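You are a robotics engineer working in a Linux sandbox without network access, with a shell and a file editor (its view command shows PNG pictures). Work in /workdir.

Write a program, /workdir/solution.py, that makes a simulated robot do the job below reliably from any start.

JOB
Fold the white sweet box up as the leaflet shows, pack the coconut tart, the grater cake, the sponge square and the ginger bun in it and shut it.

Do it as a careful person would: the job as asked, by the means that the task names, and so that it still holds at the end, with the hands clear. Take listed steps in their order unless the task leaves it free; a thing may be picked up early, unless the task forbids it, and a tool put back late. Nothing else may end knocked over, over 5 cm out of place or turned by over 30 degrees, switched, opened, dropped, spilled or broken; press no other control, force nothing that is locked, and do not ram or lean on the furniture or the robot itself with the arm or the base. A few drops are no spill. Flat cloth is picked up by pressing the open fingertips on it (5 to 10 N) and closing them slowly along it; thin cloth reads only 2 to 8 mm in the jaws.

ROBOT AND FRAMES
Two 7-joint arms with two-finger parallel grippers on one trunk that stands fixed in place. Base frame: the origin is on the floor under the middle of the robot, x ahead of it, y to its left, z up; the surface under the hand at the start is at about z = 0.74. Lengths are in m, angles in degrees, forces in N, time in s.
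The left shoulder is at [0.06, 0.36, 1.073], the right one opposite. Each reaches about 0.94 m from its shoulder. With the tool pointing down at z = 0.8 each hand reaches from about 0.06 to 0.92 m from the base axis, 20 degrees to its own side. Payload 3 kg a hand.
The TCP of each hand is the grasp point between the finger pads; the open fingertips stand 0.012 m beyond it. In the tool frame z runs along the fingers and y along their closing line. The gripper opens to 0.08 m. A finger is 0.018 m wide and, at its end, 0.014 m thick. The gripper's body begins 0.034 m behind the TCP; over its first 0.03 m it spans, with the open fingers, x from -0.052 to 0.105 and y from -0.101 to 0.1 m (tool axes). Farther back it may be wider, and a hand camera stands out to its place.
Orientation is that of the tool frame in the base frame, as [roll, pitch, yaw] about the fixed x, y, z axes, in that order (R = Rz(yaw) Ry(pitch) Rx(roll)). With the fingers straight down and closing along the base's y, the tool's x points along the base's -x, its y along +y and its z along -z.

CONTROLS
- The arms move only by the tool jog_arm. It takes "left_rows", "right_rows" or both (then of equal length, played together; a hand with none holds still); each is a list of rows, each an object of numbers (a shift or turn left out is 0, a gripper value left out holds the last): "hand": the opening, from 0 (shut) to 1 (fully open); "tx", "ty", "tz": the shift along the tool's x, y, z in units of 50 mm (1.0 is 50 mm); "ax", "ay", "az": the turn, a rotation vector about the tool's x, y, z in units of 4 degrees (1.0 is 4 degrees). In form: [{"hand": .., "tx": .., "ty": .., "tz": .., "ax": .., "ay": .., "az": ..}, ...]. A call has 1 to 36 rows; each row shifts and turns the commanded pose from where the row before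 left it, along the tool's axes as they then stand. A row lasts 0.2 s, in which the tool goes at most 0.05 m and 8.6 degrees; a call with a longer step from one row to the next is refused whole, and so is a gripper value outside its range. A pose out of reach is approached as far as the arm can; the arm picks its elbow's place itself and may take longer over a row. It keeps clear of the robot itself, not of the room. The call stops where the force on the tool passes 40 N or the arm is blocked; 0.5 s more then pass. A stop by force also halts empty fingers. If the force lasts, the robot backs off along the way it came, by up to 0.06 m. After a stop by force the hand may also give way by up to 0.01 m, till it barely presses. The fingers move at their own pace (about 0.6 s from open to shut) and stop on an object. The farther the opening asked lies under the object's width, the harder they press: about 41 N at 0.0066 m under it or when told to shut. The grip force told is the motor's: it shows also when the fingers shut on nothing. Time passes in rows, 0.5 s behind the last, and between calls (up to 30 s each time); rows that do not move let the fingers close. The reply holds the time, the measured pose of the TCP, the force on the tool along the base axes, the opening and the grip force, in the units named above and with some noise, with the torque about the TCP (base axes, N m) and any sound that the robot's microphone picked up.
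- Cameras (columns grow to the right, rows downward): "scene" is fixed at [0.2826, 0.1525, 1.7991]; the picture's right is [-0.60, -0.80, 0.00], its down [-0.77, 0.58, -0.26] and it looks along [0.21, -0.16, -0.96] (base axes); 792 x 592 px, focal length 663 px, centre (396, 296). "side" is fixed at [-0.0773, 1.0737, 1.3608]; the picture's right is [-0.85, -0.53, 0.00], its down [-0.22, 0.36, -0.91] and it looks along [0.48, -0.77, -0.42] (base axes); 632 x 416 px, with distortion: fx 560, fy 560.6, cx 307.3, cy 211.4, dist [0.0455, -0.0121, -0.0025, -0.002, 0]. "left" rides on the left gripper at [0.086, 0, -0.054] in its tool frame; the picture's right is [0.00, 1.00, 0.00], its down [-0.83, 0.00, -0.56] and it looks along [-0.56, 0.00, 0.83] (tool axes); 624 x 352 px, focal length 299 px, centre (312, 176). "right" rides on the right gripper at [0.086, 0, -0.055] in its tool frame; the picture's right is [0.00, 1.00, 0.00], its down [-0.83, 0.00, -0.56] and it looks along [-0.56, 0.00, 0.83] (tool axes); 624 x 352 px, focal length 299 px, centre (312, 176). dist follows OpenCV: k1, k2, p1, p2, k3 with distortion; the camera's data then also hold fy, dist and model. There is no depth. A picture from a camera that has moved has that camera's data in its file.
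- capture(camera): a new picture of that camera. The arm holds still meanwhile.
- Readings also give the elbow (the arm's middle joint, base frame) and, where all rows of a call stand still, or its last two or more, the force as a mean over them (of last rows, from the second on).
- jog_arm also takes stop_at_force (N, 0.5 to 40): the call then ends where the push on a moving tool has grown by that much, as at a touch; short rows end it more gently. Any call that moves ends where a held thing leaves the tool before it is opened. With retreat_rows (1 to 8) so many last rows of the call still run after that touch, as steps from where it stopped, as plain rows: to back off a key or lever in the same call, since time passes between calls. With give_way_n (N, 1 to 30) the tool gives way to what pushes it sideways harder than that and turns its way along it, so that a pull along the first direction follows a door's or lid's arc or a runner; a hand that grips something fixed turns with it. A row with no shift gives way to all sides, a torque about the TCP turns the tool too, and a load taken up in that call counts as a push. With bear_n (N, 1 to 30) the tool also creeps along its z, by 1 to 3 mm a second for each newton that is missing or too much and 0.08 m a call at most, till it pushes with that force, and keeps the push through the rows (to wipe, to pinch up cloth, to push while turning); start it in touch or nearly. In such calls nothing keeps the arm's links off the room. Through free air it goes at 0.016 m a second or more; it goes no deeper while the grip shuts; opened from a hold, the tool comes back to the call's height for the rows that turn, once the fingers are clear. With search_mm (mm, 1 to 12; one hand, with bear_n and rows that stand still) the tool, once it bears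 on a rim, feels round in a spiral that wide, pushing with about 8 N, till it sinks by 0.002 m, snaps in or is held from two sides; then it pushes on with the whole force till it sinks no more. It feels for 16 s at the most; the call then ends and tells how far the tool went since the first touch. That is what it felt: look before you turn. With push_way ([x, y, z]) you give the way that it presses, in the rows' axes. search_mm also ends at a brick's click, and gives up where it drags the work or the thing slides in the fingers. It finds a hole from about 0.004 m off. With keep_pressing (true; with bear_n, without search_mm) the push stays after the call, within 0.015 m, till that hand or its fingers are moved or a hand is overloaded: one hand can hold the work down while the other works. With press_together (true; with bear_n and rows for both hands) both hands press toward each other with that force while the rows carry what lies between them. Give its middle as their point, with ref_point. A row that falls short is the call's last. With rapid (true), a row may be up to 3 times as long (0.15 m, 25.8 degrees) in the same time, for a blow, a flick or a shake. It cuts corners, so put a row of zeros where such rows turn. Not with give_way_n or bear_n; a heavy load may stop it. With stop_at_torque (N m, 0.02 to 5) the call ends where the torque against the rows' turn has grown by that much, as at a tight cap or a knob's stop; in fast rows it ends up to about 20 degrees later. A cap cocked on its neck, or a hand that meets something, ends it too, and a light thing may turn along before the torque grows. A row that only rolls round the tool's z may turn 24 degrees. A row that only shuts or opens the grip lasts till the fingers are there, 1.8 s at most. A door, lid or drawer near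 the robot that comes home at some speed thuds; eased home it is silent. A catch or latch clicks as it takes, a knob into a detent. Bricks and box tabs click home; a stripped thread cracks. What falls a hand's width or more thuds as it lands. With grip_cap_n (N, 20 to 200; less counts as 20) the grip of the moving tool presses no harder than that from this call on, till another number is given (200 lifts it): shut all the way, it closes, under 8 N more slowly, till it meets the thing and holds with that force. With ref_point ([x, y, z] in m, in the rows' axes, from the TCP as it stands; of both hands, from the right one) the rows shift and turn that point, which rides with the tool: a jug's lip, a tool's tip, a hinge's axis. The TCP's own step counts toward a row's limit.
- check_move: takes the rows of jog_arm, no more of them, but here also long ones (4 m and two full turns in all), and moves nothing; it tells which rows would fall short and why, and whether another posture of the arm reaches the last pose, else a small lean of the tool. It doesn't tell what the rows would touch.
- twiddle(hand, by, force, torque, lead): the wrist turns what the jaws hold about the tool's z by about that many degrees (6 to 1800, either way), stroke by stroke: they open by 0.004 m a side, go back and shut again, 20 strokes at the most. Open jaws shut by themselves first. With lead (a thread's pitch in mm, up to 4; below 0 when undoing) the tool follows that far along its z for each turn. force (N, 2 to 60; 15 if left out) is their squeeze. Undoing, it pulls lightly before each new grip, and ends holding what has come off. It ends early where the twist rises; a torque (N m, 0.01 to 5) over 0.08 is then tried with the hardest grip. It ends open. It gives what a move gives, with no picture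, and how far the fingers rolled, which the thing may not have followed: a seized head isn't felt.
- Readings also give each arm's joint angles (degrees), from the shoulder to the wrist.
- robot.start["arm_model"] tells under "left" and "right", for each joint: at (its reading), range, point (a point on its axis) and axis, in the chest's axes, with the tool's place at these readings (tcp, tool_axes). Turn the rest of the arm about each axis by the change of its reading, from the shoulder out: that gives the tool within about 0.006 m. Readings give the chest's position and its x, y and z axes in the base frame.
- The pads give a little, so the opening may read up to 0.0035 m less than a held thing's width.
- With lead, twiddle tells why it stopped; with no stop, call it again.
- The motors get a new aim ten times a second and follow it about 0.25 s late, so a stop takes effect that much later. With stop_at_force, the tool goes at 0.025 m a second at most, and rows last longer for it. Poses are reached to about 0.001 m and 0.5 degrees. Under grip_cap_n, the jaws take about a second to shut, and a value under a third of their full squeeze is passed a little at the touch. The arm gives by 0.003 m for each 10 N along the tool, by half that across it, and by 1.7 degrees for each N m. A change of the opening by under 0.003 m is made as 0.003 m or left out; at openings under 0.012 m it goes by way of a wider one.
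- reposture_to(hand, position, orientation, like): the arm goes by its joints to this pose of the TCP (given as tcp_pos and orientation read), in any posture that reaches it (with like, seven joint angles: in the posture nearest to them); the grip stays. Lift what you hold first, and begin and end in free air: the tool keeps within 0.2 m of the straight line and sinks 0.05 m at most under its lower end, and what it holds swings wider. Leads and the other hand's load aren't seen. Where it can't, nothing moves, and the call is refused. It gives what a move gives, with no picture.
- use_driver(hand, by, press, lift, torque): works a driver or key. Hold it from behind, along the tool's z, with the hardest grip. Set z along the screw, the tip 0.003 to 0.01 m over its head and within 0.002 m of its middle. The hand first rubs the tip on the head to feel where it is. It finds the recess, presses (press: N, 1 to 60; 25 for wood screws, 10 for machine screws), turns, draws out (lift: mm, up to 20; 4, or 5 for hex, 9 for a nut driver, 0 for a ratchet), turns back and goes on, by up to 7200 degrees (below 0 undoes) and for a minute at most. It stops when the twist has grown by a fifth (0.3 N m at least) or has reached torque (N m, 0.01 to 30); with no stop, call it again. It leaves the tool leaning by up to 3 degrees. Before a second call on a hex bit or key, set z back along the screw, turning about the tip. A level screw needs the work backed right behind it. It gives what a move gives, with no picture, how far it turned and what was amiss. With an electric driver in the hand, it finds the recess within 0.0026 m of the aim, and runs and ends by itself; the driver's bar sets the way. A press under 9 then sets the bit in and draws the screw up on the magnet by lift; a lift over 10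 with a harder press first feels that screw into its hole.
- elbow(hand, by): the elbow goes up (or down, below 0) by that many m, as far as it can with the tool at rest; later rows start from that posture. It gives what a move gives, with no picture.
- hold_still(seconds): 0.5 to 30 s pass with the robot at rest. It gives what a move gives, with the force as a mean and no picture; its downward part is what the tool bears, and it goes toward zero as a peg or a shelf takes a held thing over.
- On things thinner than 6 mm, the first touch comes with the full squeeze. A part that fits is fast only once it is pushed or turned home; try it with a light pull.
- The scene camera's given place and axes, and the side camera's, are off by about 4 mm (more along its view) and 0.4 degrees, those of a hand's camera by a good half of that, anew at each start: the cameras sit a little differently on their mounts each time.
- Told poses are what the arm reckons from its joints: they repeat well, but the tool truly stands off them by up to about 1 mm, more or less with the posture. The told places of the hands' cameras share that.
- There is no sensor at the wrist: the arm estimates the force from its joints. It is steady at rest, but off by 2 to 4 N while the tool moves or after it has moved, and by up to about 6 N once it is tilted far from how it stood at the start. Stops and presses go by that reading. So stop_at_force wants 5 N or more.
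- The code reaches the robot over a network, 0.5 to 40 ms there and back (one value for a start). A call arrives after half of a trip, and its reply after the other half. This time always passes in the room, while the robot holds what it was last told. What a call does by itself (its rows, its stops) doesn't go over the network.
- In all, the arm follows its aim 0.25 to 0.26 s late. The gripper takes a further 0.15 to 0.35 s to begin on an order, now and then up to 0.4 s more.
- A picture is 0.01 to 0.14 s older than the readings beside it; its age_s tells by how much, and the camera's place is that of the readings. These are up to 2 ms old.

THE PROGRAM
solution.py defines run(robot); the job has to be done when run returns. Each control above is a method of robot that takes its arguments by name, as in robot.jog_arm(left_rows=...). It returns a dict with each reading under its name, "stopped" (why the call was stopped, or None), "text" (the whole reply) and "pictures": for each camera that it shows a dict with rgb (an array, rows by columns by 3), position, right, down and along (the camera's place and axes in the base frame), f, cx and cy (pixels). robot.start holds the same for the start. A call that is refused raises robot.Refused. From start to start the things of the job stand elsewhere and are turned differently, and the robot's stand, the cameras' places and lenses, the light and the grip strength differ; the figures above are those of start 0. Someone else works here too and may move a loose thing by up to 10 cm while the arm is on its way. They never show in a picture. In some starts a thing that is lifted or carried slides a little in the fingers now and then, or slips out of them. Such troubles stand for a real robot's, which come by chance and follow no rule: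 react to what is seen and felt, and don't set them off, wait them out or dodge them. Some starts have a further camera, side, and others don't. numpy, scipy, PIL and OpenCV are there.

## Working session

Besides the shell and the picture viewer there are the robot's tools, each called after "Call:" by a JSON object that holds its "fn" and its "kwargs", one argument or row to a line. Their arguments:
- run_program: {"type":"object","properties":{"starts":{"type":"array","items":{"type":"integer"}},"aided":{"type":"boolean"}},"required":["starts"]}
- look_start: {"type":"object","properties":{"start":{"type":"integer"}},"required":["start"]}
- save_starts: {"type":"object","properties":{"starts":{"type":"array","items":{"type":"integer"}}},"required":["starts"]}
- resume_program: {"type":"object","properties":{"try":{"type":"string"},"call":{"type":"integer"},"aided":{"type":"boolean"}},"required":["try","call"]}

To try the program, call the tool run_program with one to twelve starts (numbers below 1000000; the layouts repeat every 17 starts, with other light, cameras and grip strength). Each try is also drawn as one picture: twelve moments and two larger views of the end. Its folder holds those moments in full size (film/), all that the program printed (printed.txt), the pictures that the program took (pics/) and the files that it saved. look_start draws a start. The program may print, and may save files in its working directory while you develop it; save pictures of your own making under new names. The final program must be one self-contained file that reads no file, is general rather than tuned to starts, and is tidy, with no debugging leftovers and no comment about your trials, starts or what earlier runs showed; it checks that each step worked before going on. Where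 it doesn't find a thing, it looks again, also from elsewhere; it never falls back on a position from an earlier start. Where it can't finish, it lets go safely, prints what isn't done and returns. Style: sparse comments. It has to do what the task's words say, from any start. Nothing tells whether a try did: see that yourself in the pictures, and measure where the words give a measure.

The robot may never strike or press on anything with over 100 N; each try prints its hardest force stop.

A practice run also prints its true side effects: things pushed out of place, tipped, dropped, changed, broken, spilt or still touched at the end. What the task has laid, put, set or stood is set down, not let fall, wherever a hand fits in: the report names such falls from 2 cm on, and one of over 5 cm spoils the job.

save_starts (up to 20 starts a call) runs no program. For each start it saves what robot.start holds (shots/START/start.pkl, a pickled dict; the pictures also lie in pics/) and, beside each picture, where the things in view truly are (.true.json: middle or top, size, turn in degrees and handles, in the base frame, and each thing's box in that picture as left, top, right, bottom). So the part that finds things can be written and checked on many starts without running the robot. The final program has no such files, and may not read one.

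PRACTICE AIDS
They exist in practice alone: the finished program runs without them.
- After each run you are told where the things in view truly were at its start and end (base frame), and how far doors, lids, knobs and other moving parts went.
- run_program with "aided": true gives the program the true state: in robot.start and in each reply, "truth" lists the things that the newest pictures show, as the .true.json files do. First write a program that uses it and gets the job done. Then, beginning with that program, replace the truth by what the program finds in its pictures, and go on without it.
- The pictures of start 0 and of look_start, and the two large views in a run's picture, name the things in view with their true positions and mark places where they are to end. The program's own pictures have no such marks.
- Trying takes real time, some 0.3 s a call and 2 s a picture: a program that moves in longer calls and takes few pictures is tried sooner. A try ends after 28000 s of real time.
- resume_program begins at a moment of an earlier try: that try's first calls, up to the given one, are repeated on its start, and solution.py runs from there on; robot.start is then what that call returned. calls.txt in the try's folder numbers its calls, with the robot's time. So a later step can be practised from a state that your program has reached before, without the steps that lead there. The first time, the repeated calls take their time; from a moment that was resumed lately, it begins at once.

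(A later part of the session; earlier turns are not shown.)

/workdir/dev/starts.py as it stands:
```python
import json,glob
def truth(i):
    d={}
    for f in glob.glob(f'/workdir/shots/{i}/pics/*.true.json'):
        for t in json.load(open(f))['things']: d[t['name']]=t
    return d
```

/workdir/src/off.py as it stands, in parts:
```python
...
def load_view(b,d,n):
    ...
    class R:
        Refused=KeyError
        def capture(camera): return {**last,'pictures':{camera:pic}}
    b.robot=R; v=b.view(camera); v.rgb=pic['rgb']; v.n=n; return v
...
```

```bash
        self.go(hand, moved(place, dz=0.5), step=3)
        self.st('placed', hand)  #D
        self.grip(hand, self.width(hand) + 12)
        self.shift(hand, dz=85, step=20)
        if not (self.find_sweet(self.views(hand), name, self.world(place)[0]) and self.in_box(self.sweets[name][0])):
            raise Trouble(f'the {name} is not in the box')
        log(self.n, 'sweet', self.sweet_error(name))  #D
        self.packed.add(name)

    def take(self, hand, name):
        """Close the jaws bit by bit till they hold the sweet lightly."""
        for width in SWEETS[name][1]:
            self.grip(hand, width)
            self.wait(0.5)
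            log(self.n, 'take', width, self.width(hand), self.last[hand + '_grip_force'])  #D
            if self.last[hand + '_grip_force'] > 1.2:
                return
        raise Trouble(f'the {name} is not between the jaws')

    def fold_lid_in(self):
        """Both hands press the wings in and take the lid down till the wings are inside the walls."""
        self.make_room(SHUT_SPOT, 'shut')
        self.park_both()
        self.peek(HANDS, (0, 130, 70), (20, -20, 50), 380)
        self.look(*CAMERAS, loose=['back', 'lid'])
        back, lid = self.angles['back'], self.angles['lid']
        plans = self.choose_pair('right', cheek_ways(-1, back, lid), cheek_ways(1, back, lid), together=True)
        self.start(plans[0])
        self.start(plans[1], True)
        if self.look(*CAMERAS) > 20:
            raise Trouble('the box has been moved')

        def both(stages, **options):
            self.move({plan.hand: [cheek(s, *stage, plan.key) for stage in stages] for s, plan in zip((-1, 1), plans)}, **options)

        back, lid = self.angles['back'], self.angles['lid']
        both([(back, lid, 115)], widths=dict.fromkeys(HANDS, 0), step=15)
        both([(back, lid, 96)], step=10)
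        both([(back, lid, 77.5)], step=3)
        self.st('squeezed', *HANDS)  #D
        for stage in LID_PATH:
            if sum(stage) > back + lid + 8:
                both([(*stage, 77.5)], step=8)
                self.st('path', *HANDS)  #D
        both([(*LID_PATH[-1], 100)], step=8)
        self.move({hand: [moved(self.pose(hand), dz=70)] for hand in HANDS})
        for name, a in (('back', 90), ('lid', 67), ('far wing', 90), ('near wing', 90)):
            self.expect(name, a)
        self.check('lid', 52, 95, *CAMERAS, loose=['back'])

    def shut_lid(self):
        lid = min(self.angles['lid'], 85)
        hand, yaw = self.begin(press_ways(lid))
        self.grip(hand, 0)
        self.go(hand, moved(lid_press(lid, yaw), dz=12), step=20)
        self.go(hand, *[lid_press(a, yaw) for a in span(lid - 4, 91.5, 4)], step=3)
        self.wait(4)
        self.st('pressed', hand)  #D
        self.shift(hand, dz=80)
        self.expect('lid', 90)
        self.expect('flap', 92)
        self.peek([hand], (0, -40, 40), (60, 30, 0), 300)
        self.check('lid', 87, 95, hand, 'scene')

    def steps(self):
        return [(self.survey,), (self.fold_side, 1), (self.fold_side, -1), (self.fold_back_corners,), (self.fold_front,),
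                (self.click_tabs,), (self.fold_lid_parts,), (self.bend_lid,), *[(self.pack, name) for name in SWEETS],
                (self.fold_lid_in,), (self.shut_lid,)]
E
python - <<'E'
s=open('/workdir/src/a_core.py').read()
s=s.replace('import cv2\n','from contextlib import suppress\n\nimport cv2\n')
s=s.replace('''        if 'left_tcp_pos' in reply:
            self.last = reply
''','''        self.last = reply
        self.clicks += sum(line.count('click') for line in reply['text'].splitlines() if line.startswith('heard'))
''')
s=s.replace("        self.things = {}\n","        self.things, self.clicks = {}, 0\n")
s=s.replace('''    def start(self, plan''','''    def park_both(self):
        for hand in sorted(HANDS, key=lambda hand: -self.route(hand, PARK)[1]):
            self.park(hand)

    def start(self, plan''')
open('/workdir/src/a_core.py','w').write(s)
s=open('/workdir/src/c_sight.py').read()
s=s.replace("self.edge, self.sweets = 0.0, {}","self.top, self.sweets = None, {}")
s=s.replace("self.edge","self.top[0]")
a=s.index('    def find_edge('); b=s.index('    def in_box(')
s=s[:a]+'''    def find_top(self, views):
        """Note the table's near edge and its two ends."""
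        def floor(P):
            return np.any([view.read(view.votes('wood'), view.project(P)[0]) > 0 for view in views], 0)

        def votes(x, y):
            P = grid(x, y, [self.table]).reshape(len(x), len(y), 3)
            seen = np.any([view.read(view.votes('table'), view.project(P)[0]) > 0 for view in views], 0)
            return np.where(floor(P), -1, seen)

        x, y = np.arange(150, 650, 4), np.arange(0, 1100, 10)
        edge = x[np.argmin(np.cumsum(votes(x, y[:50] - 100).sum(1)))] + 2.0
        ends = [s * y[np.argmax(np.cumsum(votes(edge + np.arange(30, 300, 15), s * y).sum(0)))] for s in (-1, 1)]
        self.top = edge, *ends

'''+s[b:]
s=s.replace('''    def views(self, *hands):
        return self.blind([self.view(camera) for camera in ('scene', *hands)])''','''    def views(self, *cameras):
        return self.blind([self.view(camera) for camera in cameras])''')
s=s.replace("def look(self, *hands, loose=(), views=None):","def look(self, *cameras, loose=(), views=None):").replace("views = views or self.views(*hands)","views = views or self.views(*cameras)")
s=s.replace("np.maximum(state[3:n], 0)","np.maximum(state[3:n], LEAST)")
open('/workdir/src/c_sight.py','w').write(s)
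s=open('/workdir/src/b_box.py').read()
s=s.replace("LID = (","LEAST = V(*[-25 if 'ear' in name.split() else 0 for name in CREASES])\nLID = (")
open('/workdir/src/b_box.py','w').write(s)
s=open('/workdir/src/dbg.py').read()
s=s.replace("KEEP=('spot','angles','doubt','fix','things','edge','sweets','table')","KEEP=('spot','angles','doubt','fix','things','top','sweets','table','done','packed','holder','clicks','grasp')")
s+='''    def sweet_error(s,name):
        p,y=s.sweets[name]; T=s.truth.get(name)
        return (name,s.local((p,np.eye(3)))[0])+((p[:2]-1000*V(*T['centre'][:2]),round((y-T['yaw']+45)%90-45),T['centre'][2],T.get('tilt')) if name in s.seen else ())
    def once(s,step,*args):
        pickle.dump((s.state(),s.aim),open(f'state{s.n}.pkl','wb')); super().once(step,*args)
    def make_room(s,*a):
        t=time.process_time(); super().make_room(*a); log(s.n,'make_room',a[1],'%.1fs'%(time.process_time()-t))
class Bot(Debug,Job): pass
'''
open('/workdir/src/dbg.py','w').write(s)
s=open('/workdir/src/off.py').read()
s=s.replace("bot(0,Folder)","bot(0,Job)").replace("def bot(i","log=lambda *a: None\ndef bot(i")
open('/workdir/src/off.py','w').write(s)
E
cat > /tmp/v5.py <<'E'
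exec(open('/workdir/src/off.py').read())
W={}; ims=[]
for i in range(12):
    d=f'/workdir/runs/084_start{i}'; b=bot(0,Job); vs=[load_view(b,d,n) for n in nums(d)[:3]]
    t=time.time(); b.find_top(vs); L=b.find_leaflet(vs); B=b.find_board(vs); b.search_box(b.blind(vs),(b.top[0]-20,800),(-100,500),(-75,75)); b.note_box()
    for n in SWEETS: b.find_sweet(vs,n)
    print(i,b.top,L,B,b.spot-BOX[i],b.things['leaflet'][0],'%.1f'%(time.time()-t)); b.spot=V(*BOX[i]); W[i]=dict(top=b.top,things=b.things,sweets=b.sweets,spot=b.spot)
    v=vs[0]; im=v.rgb[...,::-1].copy(); im[~v.clear]//=2; x,y0,y1=b.top
    cv2.polylines(im,[np.int32(v.project(np.array([(1000,y0,740),(x,y0,740),(x,y1,740),(1000,y1,740)]))[0])],False,(0,255,0),2); ims.append(cv2.resize(im,None,fx=.45,fy=.45,interpolation=cv2.INTER_AREA))
cv2.imwrite('/tmp/m.png',np.vstack([np.hstack(ims[k:k+4]) for k in (0,4,8)])); pickle.dump(W,open('/workdir/src/world.pkl','wb'))
E
python /tmp/v5.py
```

```text
Traceback (most recent call last):
  File "/tmp/v5.py", line 4, in <module>
    d=f'/workdir/runs/084_start{i}'; b=bot(0,Job); vs=[load_view(b,d,n) for n in nums(d)[:3]]
                                                       ~~~~~~~~~^^^^^^^
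  File "<string>", line 33, in load_view
  File "/workdir/src/c_sight.py", line 132, in view
    view = View(camera, self.call('capture', camera=camera)['pictures'][camera], self.fix[camera])
                        ~~~~~~~~~^^^^^^^^^^^^^^^^^^^^^^^^^^
  File "/workdir/src/a_core.py", line 237, in call
    self.clicks += sum(line.count('click') for line in reply['text'].splitlines() if line.startswith('heard'))
                                                       ~~~~~^^^^^^^^
KeyError: 'text'
```

View /tmp/m.png

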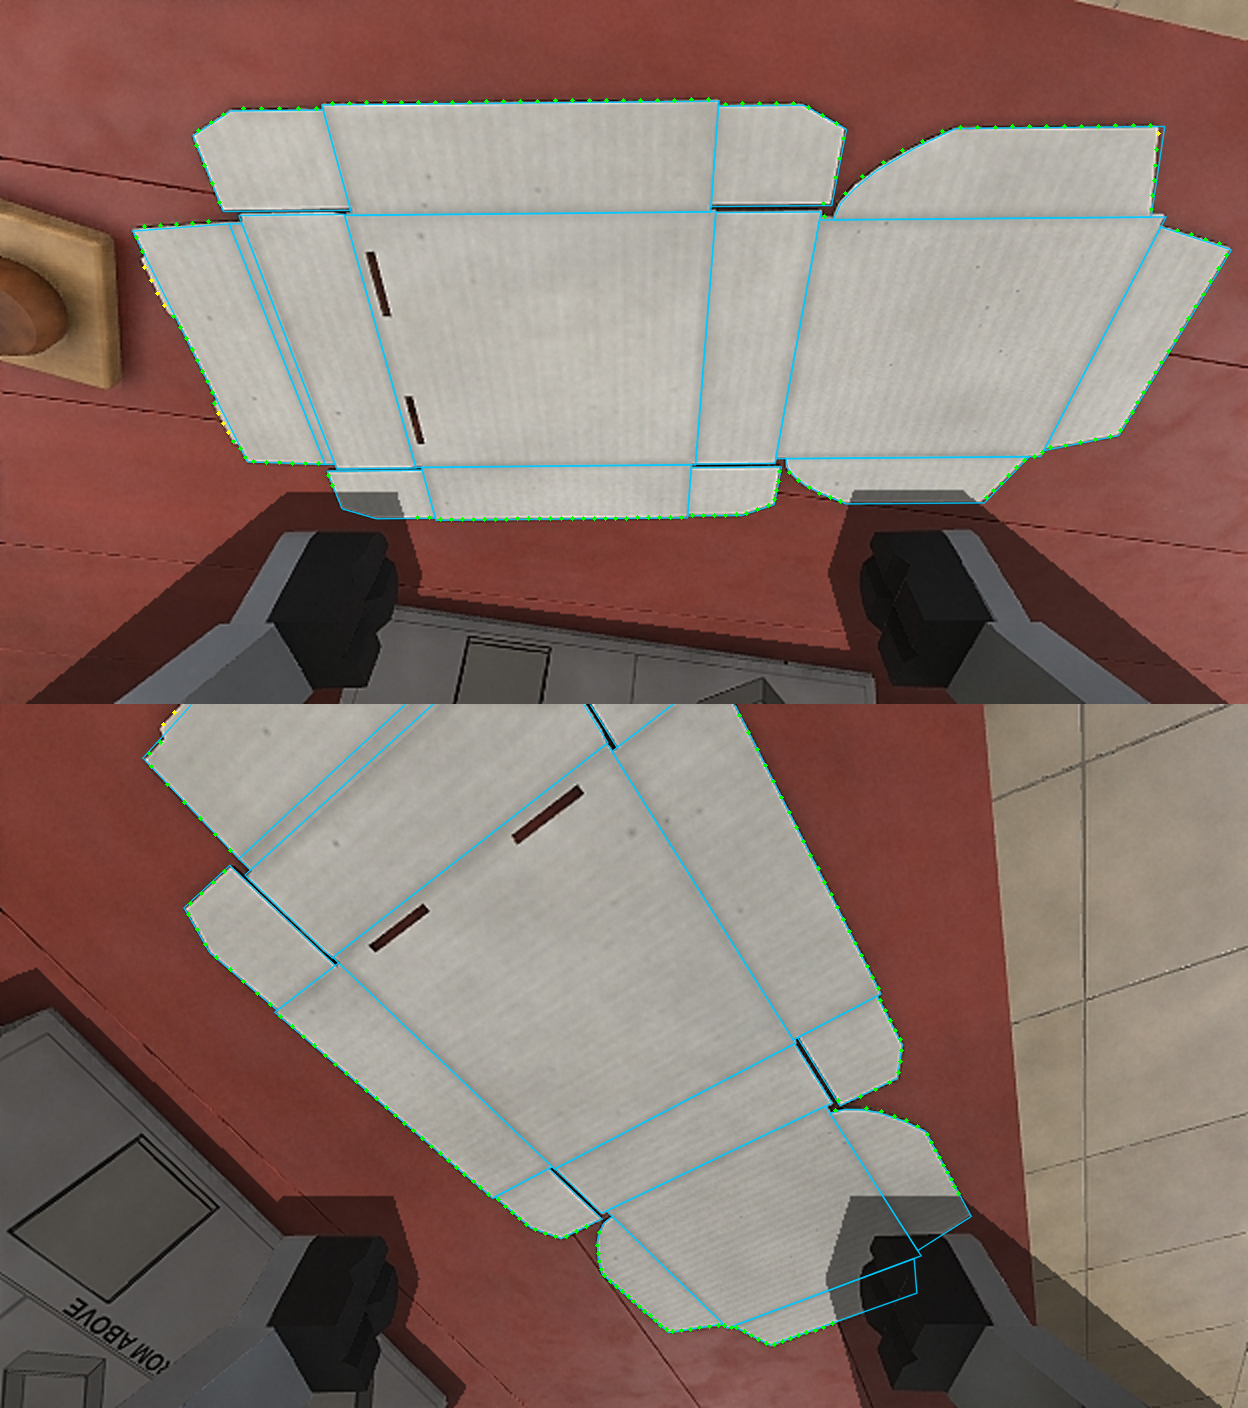

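```bash
cd /workdir; sed -i "s/return {\*\*last,'pictures':{camera:pic}}/return {**last,'text':'','pictures':{camera:pic}}/" src/off.py; python /tmp/v5.py
```

```text
0 (np.float64(420.0), np.int64(-440), np.int64(810)) True True [ 2.  5. -1.] [899.5 142.6 864.9] 4.3
1 (np.float64(220.0), np.int64(-400), np.int64(860)) True True [5.  1.  1.5] [737.4 337.5 864.9] 5.8
2 (np.float64(320.0), np.int64(-440), np.int64(810)) True True [ 0. -2.  1.] [848.2 153.2 864.9] 4.6
3 (np.float64(320.0), np.int64(-540), np.int64(780)) True True [ 3. -4.  0.] [855.8  61.4 864.9] 4.1
4 (np.float64(420.0), np.int64(-490), np.int64(810)) True True [ 2.  -1.  -0.5] [904.4  69.6 864.9] 3.5
5 (np.float64(420.0), np.int64(-450), np.int64(810)) True True [-2.  -1.  -1.5] [979.4 160.3 864.9] 4.0
6 (np.float64(420.0), np.int64(-440), np.int64(840)) True True [-1.   2.  -0.5] [958.4 228.7 864.9] 4.3
7 (np.float64(364.0), np.int64(-550), np.int64(790)) True True [ 0.   0.  -1.5] [853.8 157.4 864.9] 4.9
8 (np.float64(420.0), np.int64(-500), np.int64(890)) True True [ 4. -5.  0.] [869.2 293.7 864.9] 3.9
9 (np.float64(416.0), np.int64(-600), np.int64(790)) True True [-3.  0.  0.] [961.7 128.1 864.9] 4.3
10 (np.float64(368.0), np.int64(-440), np.int64(920)) True True [0.  9.  0.5] [943.3 301.  864.9] 4.6
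11 (np.float64(368.0), np.int64(-540), np.int64(800)) True True [-2.   2.  -0.5] [919.4 209.3 864.9] 4.8
```

View /tmp/m.png

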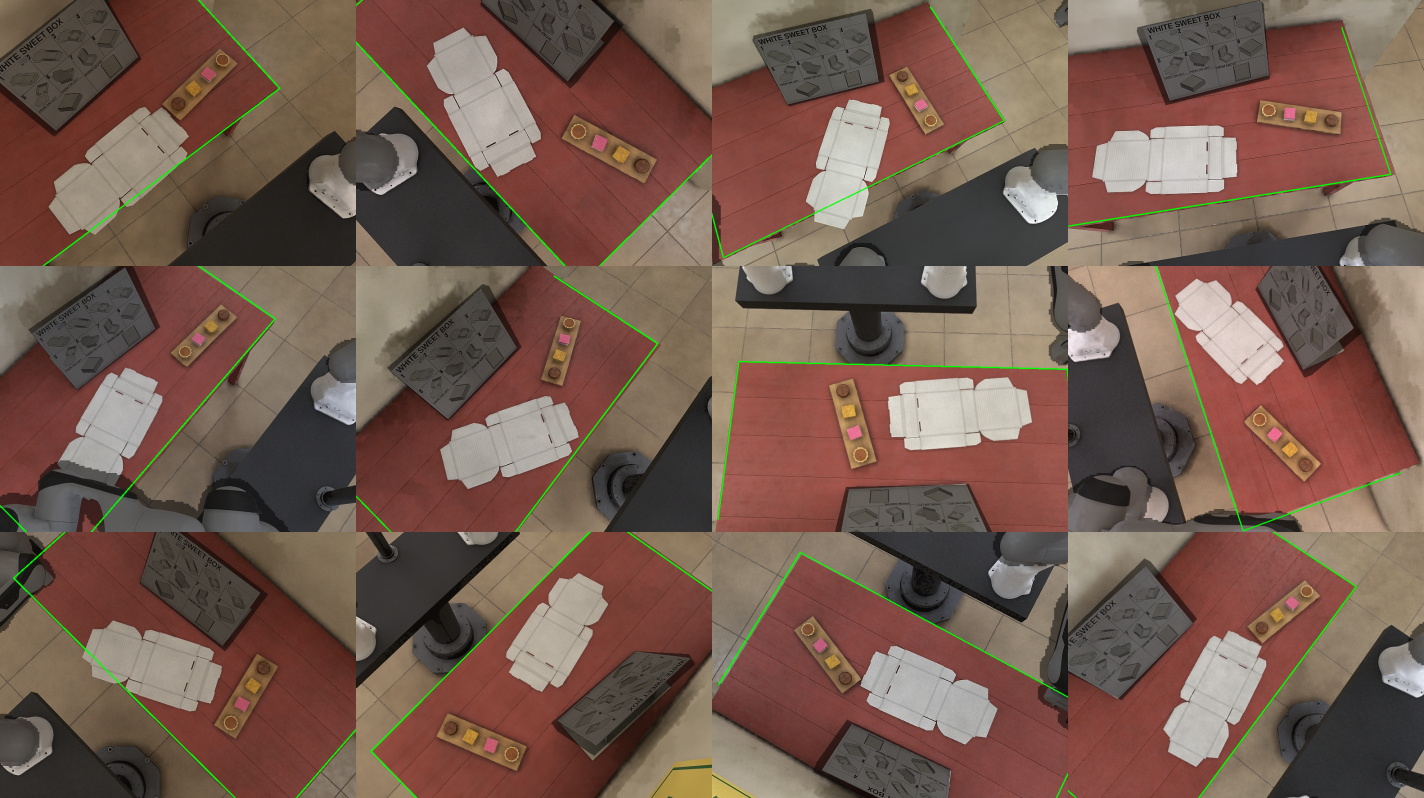

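```bash
cd /workdir && cat mk.sh && wc -l src/*.py && cat src/a_core.py
```

```text
#!/bin/sh
cd /workdir/src; if [ "$1" = final ]; then cat a_core.py b_box.py c_sight.py d_steps.py e_run.py; else cat a_core.py b_box.py c_sight.py d_steps.py dbg.py $1.py; fi > ../solution.py
  429 src/a_core.py
   82 src/b_box.py
  331 src/c_sight.py
  889 src/d_steps.py
   67 src/dbg.py
   43 src/off.py
    9 src/t_survey.py
 1850 total
"""Fold the sweet box, pack the four sweets and shut it.

Lengths are in mm, angles in degrees. Poses are (point, axes) pairs in the work frame: its origin is
on the table under the middle of the box's base, u runs across the blank, v toward the lid.
"""
from contextlib import suppress

import cv2
import numpy as np
from scipy.spatial.transform import Rotation

HANDS = ('left', 'right')
OTHER = {'left': 'right', 'right': 'left'}


class Trouble(Exception):
    """A step did not go as planned."""


def V(*a):
    return np.array(a, float)


def sind(a):
    return np.sin(np.radians(a))


def cosd(a):
    return np.cos(np.radians(a))


def spin(axis, a):
    """The turn about a unit axis, by one angle or by each of many."""
    K, a = np.cross(np.eye(3), axis), np.asarray(a, float)[..., None, None]
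    return np.eye(3) + sind(a) * K + (1 - cosd(a)) * (K @ K)


def Rx(a):
    return spin((1, 0, 0), a)


def Ry(a):
    return spin((0, 1, 0), a)


def Rz(a):
    return spin((0, 0, 1), a)


def span(a, b, step):
    """Even steps from a to b, without a."""
    return np.linspace(a, b, int(np.ceil(abs(b - a) / step)) + 1)[1:]


def tool(yaw, lean=0.0, roll=0.0):
    """Fingers down, closing along yaw + 90; the hand leans toward yaw, then rolls about the fingers."""
    return Rz(yaw) @ Ry(lean) @ np.diag([-1.0, 1.0, -1.0]) @ Rz(roll)


def at(point, offset, R):
    """The pose that puts the tool's point `offset` on `point`."""
    return V(*point) - R @ V(*offset), R


def moved(pose, du=0.0, dv=0.0, dz=0.0):
    return pose[0] + V(du, dv, dz), pose[1]


def about(pose, point, R):
    return V(*point) + R @ (pose[0] - V(*point)), R @ pose[1]


def between(a, b, n):
    turn = Rotation.from_matrix(a[1].T @ b[1]).as_rotvec()
    return [(a[0] + (b[0] - a[0]) * t, a[1] @ Rotation.from_rotvec(turn * t).as_matrix())
            for t in np.arange(1, n + 1) / n]


def pieces(a, b, step, turn):
    angle = np.degrees(Rotation.from_matrix(a[1].T @ b[1]).magnitude())
    return max(1, int(np.ceil(max(np.linalg.norm(b[0] - a[0]) / step, angle / turn) - 1e-6)))


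# ---------------------------------------------------------------- arm model (the left arm mirrors the right)

LINKS = [(0, 0, 0), (0, 0, -90), (0, 316, 90), (82.5, 0, 90), (-82.5, 384, -90), (0, 0, 90), (88, 0, 90)]
SIGN = V(1, 1, 1, -1, 1, -1, 1)
ZERO = V(0, 0, 0, 0, 0, 180, 45)
LOW = V(-164, -99, -164, 6, -164, -33, -209)
HIGH = V(164, 99, 164, 174, 164, 179, 119)
SHOULDER = V(60, -360, 1073)
MIRROR = {'left': V(1, -1, 1), 'right': V(1, 1, 1)}
FLANGE = np.block([[Rz(135), V(0, 0, 207)[:, None]], [V(0, 0, 0, 1)]])
PARK = V(-35, -5, 0, 125, 0, 55, -35)
CAPSULES = [(1, (0, 0, -70), (0, 0, 70), 62), (1, (0, 0, 0), (0, -190, 0), 60), (2, (0, 0, -120), (0, 0, -70), 58),
            (2, (0, 0, -70), (82, 55, 0), 56), (3, (0, 0, -58), (0, 0, 58), 56), (3, (0, 0, 55), (-82, 75, 0), 56),
            (4, (0, 0, -300), (0, 0, -220), 57), (4, (0, 15, -215), (0, 55, -150), 50),
            (4, (0, 70, -150), (0, 90, -20), 34), (4, (0, 45, 0), (0, 82, 0), 50), (5, (0, 0, -10), (0, 0, 15), 50),
            (5, (20, 0, 10), (88, 0, 5), 48), (5, (88, -25, 0), (88, 45, 0), 47), (6, (0, 0, 50), (0, 0, 75), 46),
            (6, (30, 30, 82), (58, 58, 82), 27), (7, (0, -75, -95), (0, 75, -95), 32),
            (7, (0, -78, -58), (0, 78, -58), 26), (7, (88, 0, -55), (30, 0, -88), 20),
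            (7, (-38, 0, -58), (-38, 0, -75), 22), (7, (0, -40, -3), (0, 40, -3), 15)]
BALLS = np.array([(link, *(V(*a) + (V(*b) - a) * t), 1, r) for link, a, b, r in CAPSULES
                  for t in np.linspace(0, 1, int(np.linalg.norm(V(*b) - a) / (0.8 * r)) + 2)])
BALL_LINK, BALL_R = BALLS[:, 0].astype(int), BALLS[:, 5]


def frames(q):
    t = np.radians(q * SIGN + ZERO)
    T = np.eye(4)
    T[:3, 3] = SHOULDER
    out = []
    for i, (a, d, twist) in enumerate(LINKS):
        c, s, ca, sa = np.cos(t[..., i]), np.sin(t[..., i]), cosd(twist), sind(twist)
        o = 0 * c
        A = np.stack([c, -s, o, o + a, s * ca, c * ca, o - sa, o - d * sa,
                      s * sa, c * sa, o + ca, o + d * ca, o, o, o, o + 1], -1)
        T = T @ A.reshape(*c.shape, 4, 4)
        out.append(T)
    return np.stack(out + [T @ FLANGE], -3)


def mirrored(hand, pose):
    m = MIRROR[hand]
    return pose[0] * m, pose[1] * np.outer(m, m)


def tool_pose(hand, q):
    T = frames(q)[7]
    return mirrored(hand, (T[:3, 3], T[:3, :3]))


def follow(hand, q, pose, rounds):
    """Least joint change from each posture in q to the pose, and how far each ends from it."""
    p, R = mirrored(hand, pose)
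    for _ in range(rounds):
        F = frames(q)
        axes, tcp = F[:, :7, :3, 2] * SIGN[:, None], F[:, 7:, :3, 3]
        miss = np.hstack([(p - tcp[:, 0]) / 200,
                          Rotation.from_matrix(R @ F[:, 7, :3, :3].transpose(0, 2, 1)).as_rotvec()])
        J = np.concatenate([np.cross(axes, tcp - F[:, :7, :3, 3]) / 200, axes], 2)
        dq = (J @ np.linalg.solve(J.transpose(0, 2, 1) @ J + 1e-4 * np.eye(6), miss[..., None]))[..., 0]
        dq *= np.minimum(1, 0.4 / (np.abs(dq).max(1, keepdims=True) + 1e-9))
        q = np.clip(q + np.degrees(dq), LOW, HIGH)
    return q, 200 * np.linalg.norm(miss, axis=1)


def balls(hand, q):
    F = frames(np.asarray(q, float))[..., BALL_LINK, :3, :]
    return np.einsum('...ij,...j->...i', F, BALLS[:, 1:5]) * MIRROR[hand]


def arm_gap(A, B):
    """Least distance between two arms, each given by its balls."""
    d = (A * A).sum(-1)[..., :, None] + (B * B).sum(-1)[..., None, :] - 2 * A @ np.swapaxes(B, -1, -2)
    return (np.sqrt(np.maximum(d, 0)) - BALL_R[:, None] - BALL_R).min((-1, -2))


def block_gap(P, blocks):
    """Distance from each point to the nearest of some blocks (centre, axes, half sizes)."""
    gap = np.full(P.shape[:-1], 1e3)
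    for centre, axes, half in blocks:
        d = np.abs((P - centre) @ axes) - half
        gap = np.minimum(gap, np.linalg.norm(np.maximum(d, 0), axis=-1) + np.minimum(d.max(-1), 0))
    return gap


def solid_gap(P, blocks):
    """Least distance from an arm to some blocks and to the robot's columns."""
    foot = np.stack([P[..., 0] - SHOULDER[0], np.abs(P[..., 1]) + SHOULDER[1],
                     np.maximum(P[..., 2] - SHOULDER[2], 0)], -1)
    column = np.where(BALL_LINK >= 4, np.linalg.norm(foot, axis=-1) - 85, 1e3)
    return (np.minimum(column, block_gap(P, blocks)) - BALL_R).min(-1)


class Plan:
    """One way for a hand to go through a list of poses; room is the least margin on the way."""

    def __init__(self, hand, key, poses, path, body, room, cost):
        self.hand, self.key, self.poses, self.path, self.body = hand, key, poses, path, body
        self.room, self.cost = room, cost


class Arms:
    """Moves the two arms in the work frame."""

    def __init__(self, robot):
        self.robot, self.last = robot, robot.start
        self.table, self.spot = 740.0, V(0, 0, 0)
        self.things, self.clicks = {}, 0
        self.aim = {h: self.measured(h) for h in HANDS}

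    @property
    def origin(self):
        return V(*self.spot[:2], self.table)

    @property
    def axes(self):
        return Rz(self.spot[2])

    def blocks(self, but=()):
        """What stands on the table."""
        return [block for name, block in self.things.items() if name not in but]

    def measured(self, hand):
        axes = Rotation.from_euler('xyz', self.last[hand + '_orientation'], degrees=True).as_matrix()
        return 1000 * V(*self.last[hand + '_tcp_pos']), axes

    def joints(self, hand):
        return V(*self.last[hand + '_joint angles'])

    def width(self, hand):
        return 1000 * self.last[hand + '_width']

    def force(self, hand):
        return self.axes.T @ V(*self.last[hand + '_ft_force'])

    def world(self, pose):
        return self.origin + self.axes @ pose[0], self.axes @ pose[1]

    def local(self, pose):
        return self.axes.T @ (pose[0] - self.origin), self.axes.T @ pose[1]

    def pose(self, hand):
        return self.local(self.aim[hand])

    def lag(self, hand):
        """How far the tool is pushed off its aim."""
        return self.axes.T @ (self.measured(hand)[0] - self.aim[hand][0])

    def call(self, name, **arguments):
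        try:
            reply = getattr(self.robot, name)(**arguments)
        except self.robot.Refused as refusal:
            raise Trouble(f'{name} was refused: {refusal}') from None
        self.last = reply
        self.clicks += sum(line.count('click') for line in reply['text'].splitlines() if line.startswith('heard'))
        return reply

    def wait(self, seconds):
        self.call('hold_still', seconds=seconds)

    def move(self, ways, step=40, turn=7, widths=None, **options):
        """Take each hand through its list of poses, in straight pieces."""
        ways = {h: [self.aim[h]] + [self.world(p) for p in way] for h, way in ways.items()}
        path = []
        for i in range(1, max(map(len, ways.values()))):
            legs = [(way[min(i - 1, len(way) - 1)], way[min(i, len(way) - 1)]) for way in ways.values()]
            n = max(pieces(*leg, step, turn) for leg in legs)
            path += [dict(zip(ways, poses)) for poses in zip(*[between(*leg, n) for leg in legs])]
        for _ in range(3):
            fault = None
            while path and not fault:
                fault = self.jog(path[:36], widths or {}, options)
                path = path if fault else path[36:]
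            if not fault or 'left the tool' not in fault:
                break
            path = self.remainder(path)
        if fault and 'stop_at_force' not in options:
            raise Trouble(fault)
        return fault

    def remainder(self, path):
        """What is left of a path from where the hands have stopped."""
        left = [sum(pieces(self.aim[h], pose, 0.1, 0.1) for h, pose in poses.items()) for poses in path[:36]]
        return path[min(int(np.argmin(left)) + 1, len(path) - 1):]

    def jog(self, path, widths, options):
        rows = {h + '_rows': [] for h in path[0]}
        for poses in path:
            for h, (p, R) in poses.items():
                p0, R0 = self.aim[h]
                row = np.r_[R0.T @ (p - p0) / 50, Rotation.from_matrix(R0.T @ R).as_rotvec(degrees=True) / 4]
                row = dict(zip(('tx', 'ty', 'tz', 'ax', 'ay', 'az'), map(float, row)))
                rows[h + '_rows'].append({**row, 'hand': float(widths[h]) / 80} if h in widths else row)
                self.aim[h] = p, R
        try:
            reply = self.call('jog_arm', **rows, **options)
            fault = reply['stopped'] or ('out of reach' in reply['text'] and 'a pose was out of reach')
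        except Trouble as trouble:
            fault = str(trouble)
        if fault:
            self.aim.update({h: self.measured(h) for h in path[0]})
        return fault

    def go(self, hand, *poses, width=None, **options):
        return self.move({hand: poses}, widths=None if width is None else {hand: width}, **options)

    def shift(self, hand, du=0.0, dv=0.0, dz=0.0, **options):
        return self.go(hand, moved(self.pose(hand), du, dv, dz), **options)

    def grip(self, hand, width, **options):
        return self.go(hand, self.pose(hand), width=width, **options)

    def plans(self, hand, variants, near=()):
        """All workable postures for each variant, a list of poses under some key; earlier ones are preferred."""
        found, blocks = [], self.blocks(but=('tray', 'lid', *near))
        for rank, (key, poses) in enumerate(variants.items()):
            way = [self.world(p) for p in poses]
            x, y, _ = way[0][0] * MIRROR[hand] - SHOULDER
            seeds = [(np.degrees(np.arctan2(y, x)) - 0.7 * swivel, 35, swivel, 100, 0, 50, roll)
                     for swivel in (-75, -50, -25, 0, 25, 50, 75) for roll in (-160, -45, 70)]
            q, miss = follow(hand, np.vstack([seeds, self.joints(hand)]), way[0], 22)
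            q = q[miss < 1]
            q = q[np.unique(np.round(q / 8), axis=0, return_index=True)[1]]
            if not len(q):
                continue
            path, worst = [q], np.zeros(len(q))
            for a, b in zip(way, way[1:]):
                for pose in between(a, b, pieces(a, b, 70, 20)):
                    q, miss = follow(hand, q, pose, 4)
                    path.append(q)
                    worst = np.maximum(worst, miss)
            path = np.stack(path, 1)
            body = balls(hand, path)
            slack = np.minimum(np.minimum(path - LOW, HIGH - path).min(-1), path[..., 3] - 28)
            low = (body[..., 2] - BALL_R)[..., BALL_LINK < 7].min(-1) - self.table - 50
            room = np.minimum.reduce([4 * (slack - 2), low, 2 * solid_gap(body, blocks)]).min(1)
            change = np.abs(path[:, 0] - self.joints(hand)) @ V(1, 1, 1, 1, 1, 1, 0.4)
            cost = 2 * rank + 0.03 * change + 0.04 * np.abs(path[:, 0, [2, 4]]).sum(1)
            found += [Plan(hand, key, poses, *f) for f, w in zip(zip(path, body, room, cost), worst) if w < 1]
        return sorted((p for p in found if p.room > 0), key=lambda p: -self.merit(p.room, p.cost))

    @staticmethod
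    def merit(room, cost):
        return min(room, 40) - cost

    def choose(self, variants, hands=HANDS, busy=False, near=()):
        """The best plan for a job of one hand; with busy, the other hand has to stay where it is."""
        found = []
        for hand in hands:
            there = balls(OTHER[hand], self.joints(OTHER[hand]) if busy else PARK)
            for plan in self.plans(hand, variants, near):
                plan.room = min(plan.room, arm_gap(plan.body, there).min() - 10)
                found += [plan] * int(plan.room > 0)
        if not found:
            raise Trouble('no posture reaches the work')
        return max(found, key=lambda p: self.merit(p.room, p.cost))

    def choose_pair(self, hand, own, *others, together=False):
        """The best plans for one hand that holds the work and for each job of the other hand meanwhile."""
        holds = self.plans(hand, own)
        jobs = [self.plans(OTHER[hand], variants) for variants in others if holds]
        best, top = None, -np.inf
        for hold in holds:
            if self.merit(hold.room, hold.cost) <= top:
                break
            works = [self.partner(hold, plans, together) for plans in jobs]
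            room = min([hold.room] + [room for room, _ in works])
            merit = self.merit(room, hold.cost + np.mean([work.cost for _, work in works])) if room > 0 else -np.inf
            if merit > top:
                best, top = (room, [hold] + [work for _, work in works]), merit
        if best is None:
            raise Trouble('no two postures reach the work together')
        for plan in best[1]:
            plan.room = best[0]
        return best[1]

    def partner(self, hold, plans, together):
        """Which of the plans goes best with the other hand's, and the room that they leave."""
        def moments(plan):
            return plan.body[np.linspace(0, len(plan.body) - 1, 5).round().astype(int)]

        best, top = (0, None), -np.inf
        for plan in plans:
            if self.merit(plan.room, plan.cost) <= top:
                break
            gap = arm_gap(moments(plan), moments(hold)) if together else arm_gap(plan.body, hold.body[-1])
            room = min(plan.room, gap.min() - 10)
            if room > 0 and self.merit(room, plan.cost) > top:
                best, top = (room, plan), self.merit(room, plan.cost)
        return best

    def route(self, hand, goal):
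        """Postures to pass on the way to goal, and the least clearance."""
        start, other = self.joints(hand), balls(OTHER[hand], self.joints(OTHER[hand]))
        t = np.linspace(0, 1, 13)[:, None]

        def offset(q, dy, dz):
            p, R = tool_pose(hand, q)
            return follow(hand, q[None], (p + V(0, -dy, dz) * MIRROR[hand], R), 8)[0][0]

        def clearance(way):
            P = balls(hand, np.vstack([a + (b - a) * t for a, b in zip(way, way[1:])]))
            gaps = arm_gap(P, other) - 10, solid_gap(P, self.blocks())
            return min(g.min() + max(0, 25 - min(g[0], g[-1])) for g in gaps)

        ways = [[], [offset((start + goal) / 2, 0, 100)], [offset(start, 0, 120), offset(goal, 0, 120)],
                [offset(start, 150, 30), offset(goal, 150, 30)], [PARK],
                [offset(start, 0, 150), PARK, offset(goal, 0, 150)], [offset(start, 150, 80), PARK, offset(goal, 150, 80)]]
        rated = [(way + [goal], clearance([start] + way + [goal])) for way in ways]
        return max(rated, key=lambda r: min(r[1], 20) - len(r[0]))

    def travel(self, hand, goal, pose=None):
        """Go through free air to a posture, and to the pose that goes with it."""
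        way, clearance = self.route(hand, goal)
        if clearance < 0:
            raise Trouble('no clear way for the arm')
        for q in way:
            start = self.joints(hand)
            n = int(np.abs((q - start) * V(1, 1, 1, 1, 1, 1, 0.3)).max() // 70) + 1
            for k in range(1, n + 1):
                like = start + (q - start) * k / n
                p, R = self.world(pose) if pose and q is goal and k == n else tool_pose(hand, like)
                try:
                    reply = self.call('reposture_to', hand=hand, position=(p / 1000).tolist(), like=like.tolist(),
                                      orientation=Rotation.from_matrix(R).as_euler('xyz', degrees=True).tolist())
                finally:
                    self.aim[hand] = self.measured(hand)
                if reply['stopped']:
                    raise Trouble(reply['stopped'])
                self.aim[hand] = p, R

    def park(self, hand):
        if np.abs(self.joints(hand) - PARK).max() > 5:
            self.travel(hand, PARK)

    def park_both(self):
        for hand in sorted(HANDS, key=lambda hand: -self.route(hand, PARK)[1]):
            self.park(hand)

    def start(self, plan, busy=False):
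        """Bring the hand to the plan's first pose, with the other hand out of its way unless that is busy."""
        other = OTHER[plan.hand]
        if not busy and (arm_gap(plan.body, balls(other, self.joints(other))).min() < 60
                         or self.route(plan.hand, plan.path[0])[1] < 20):
            self.park(other)
        self.travel(plan.hand, plan.path[0], plan.poses[0])
        return plan.hand
```

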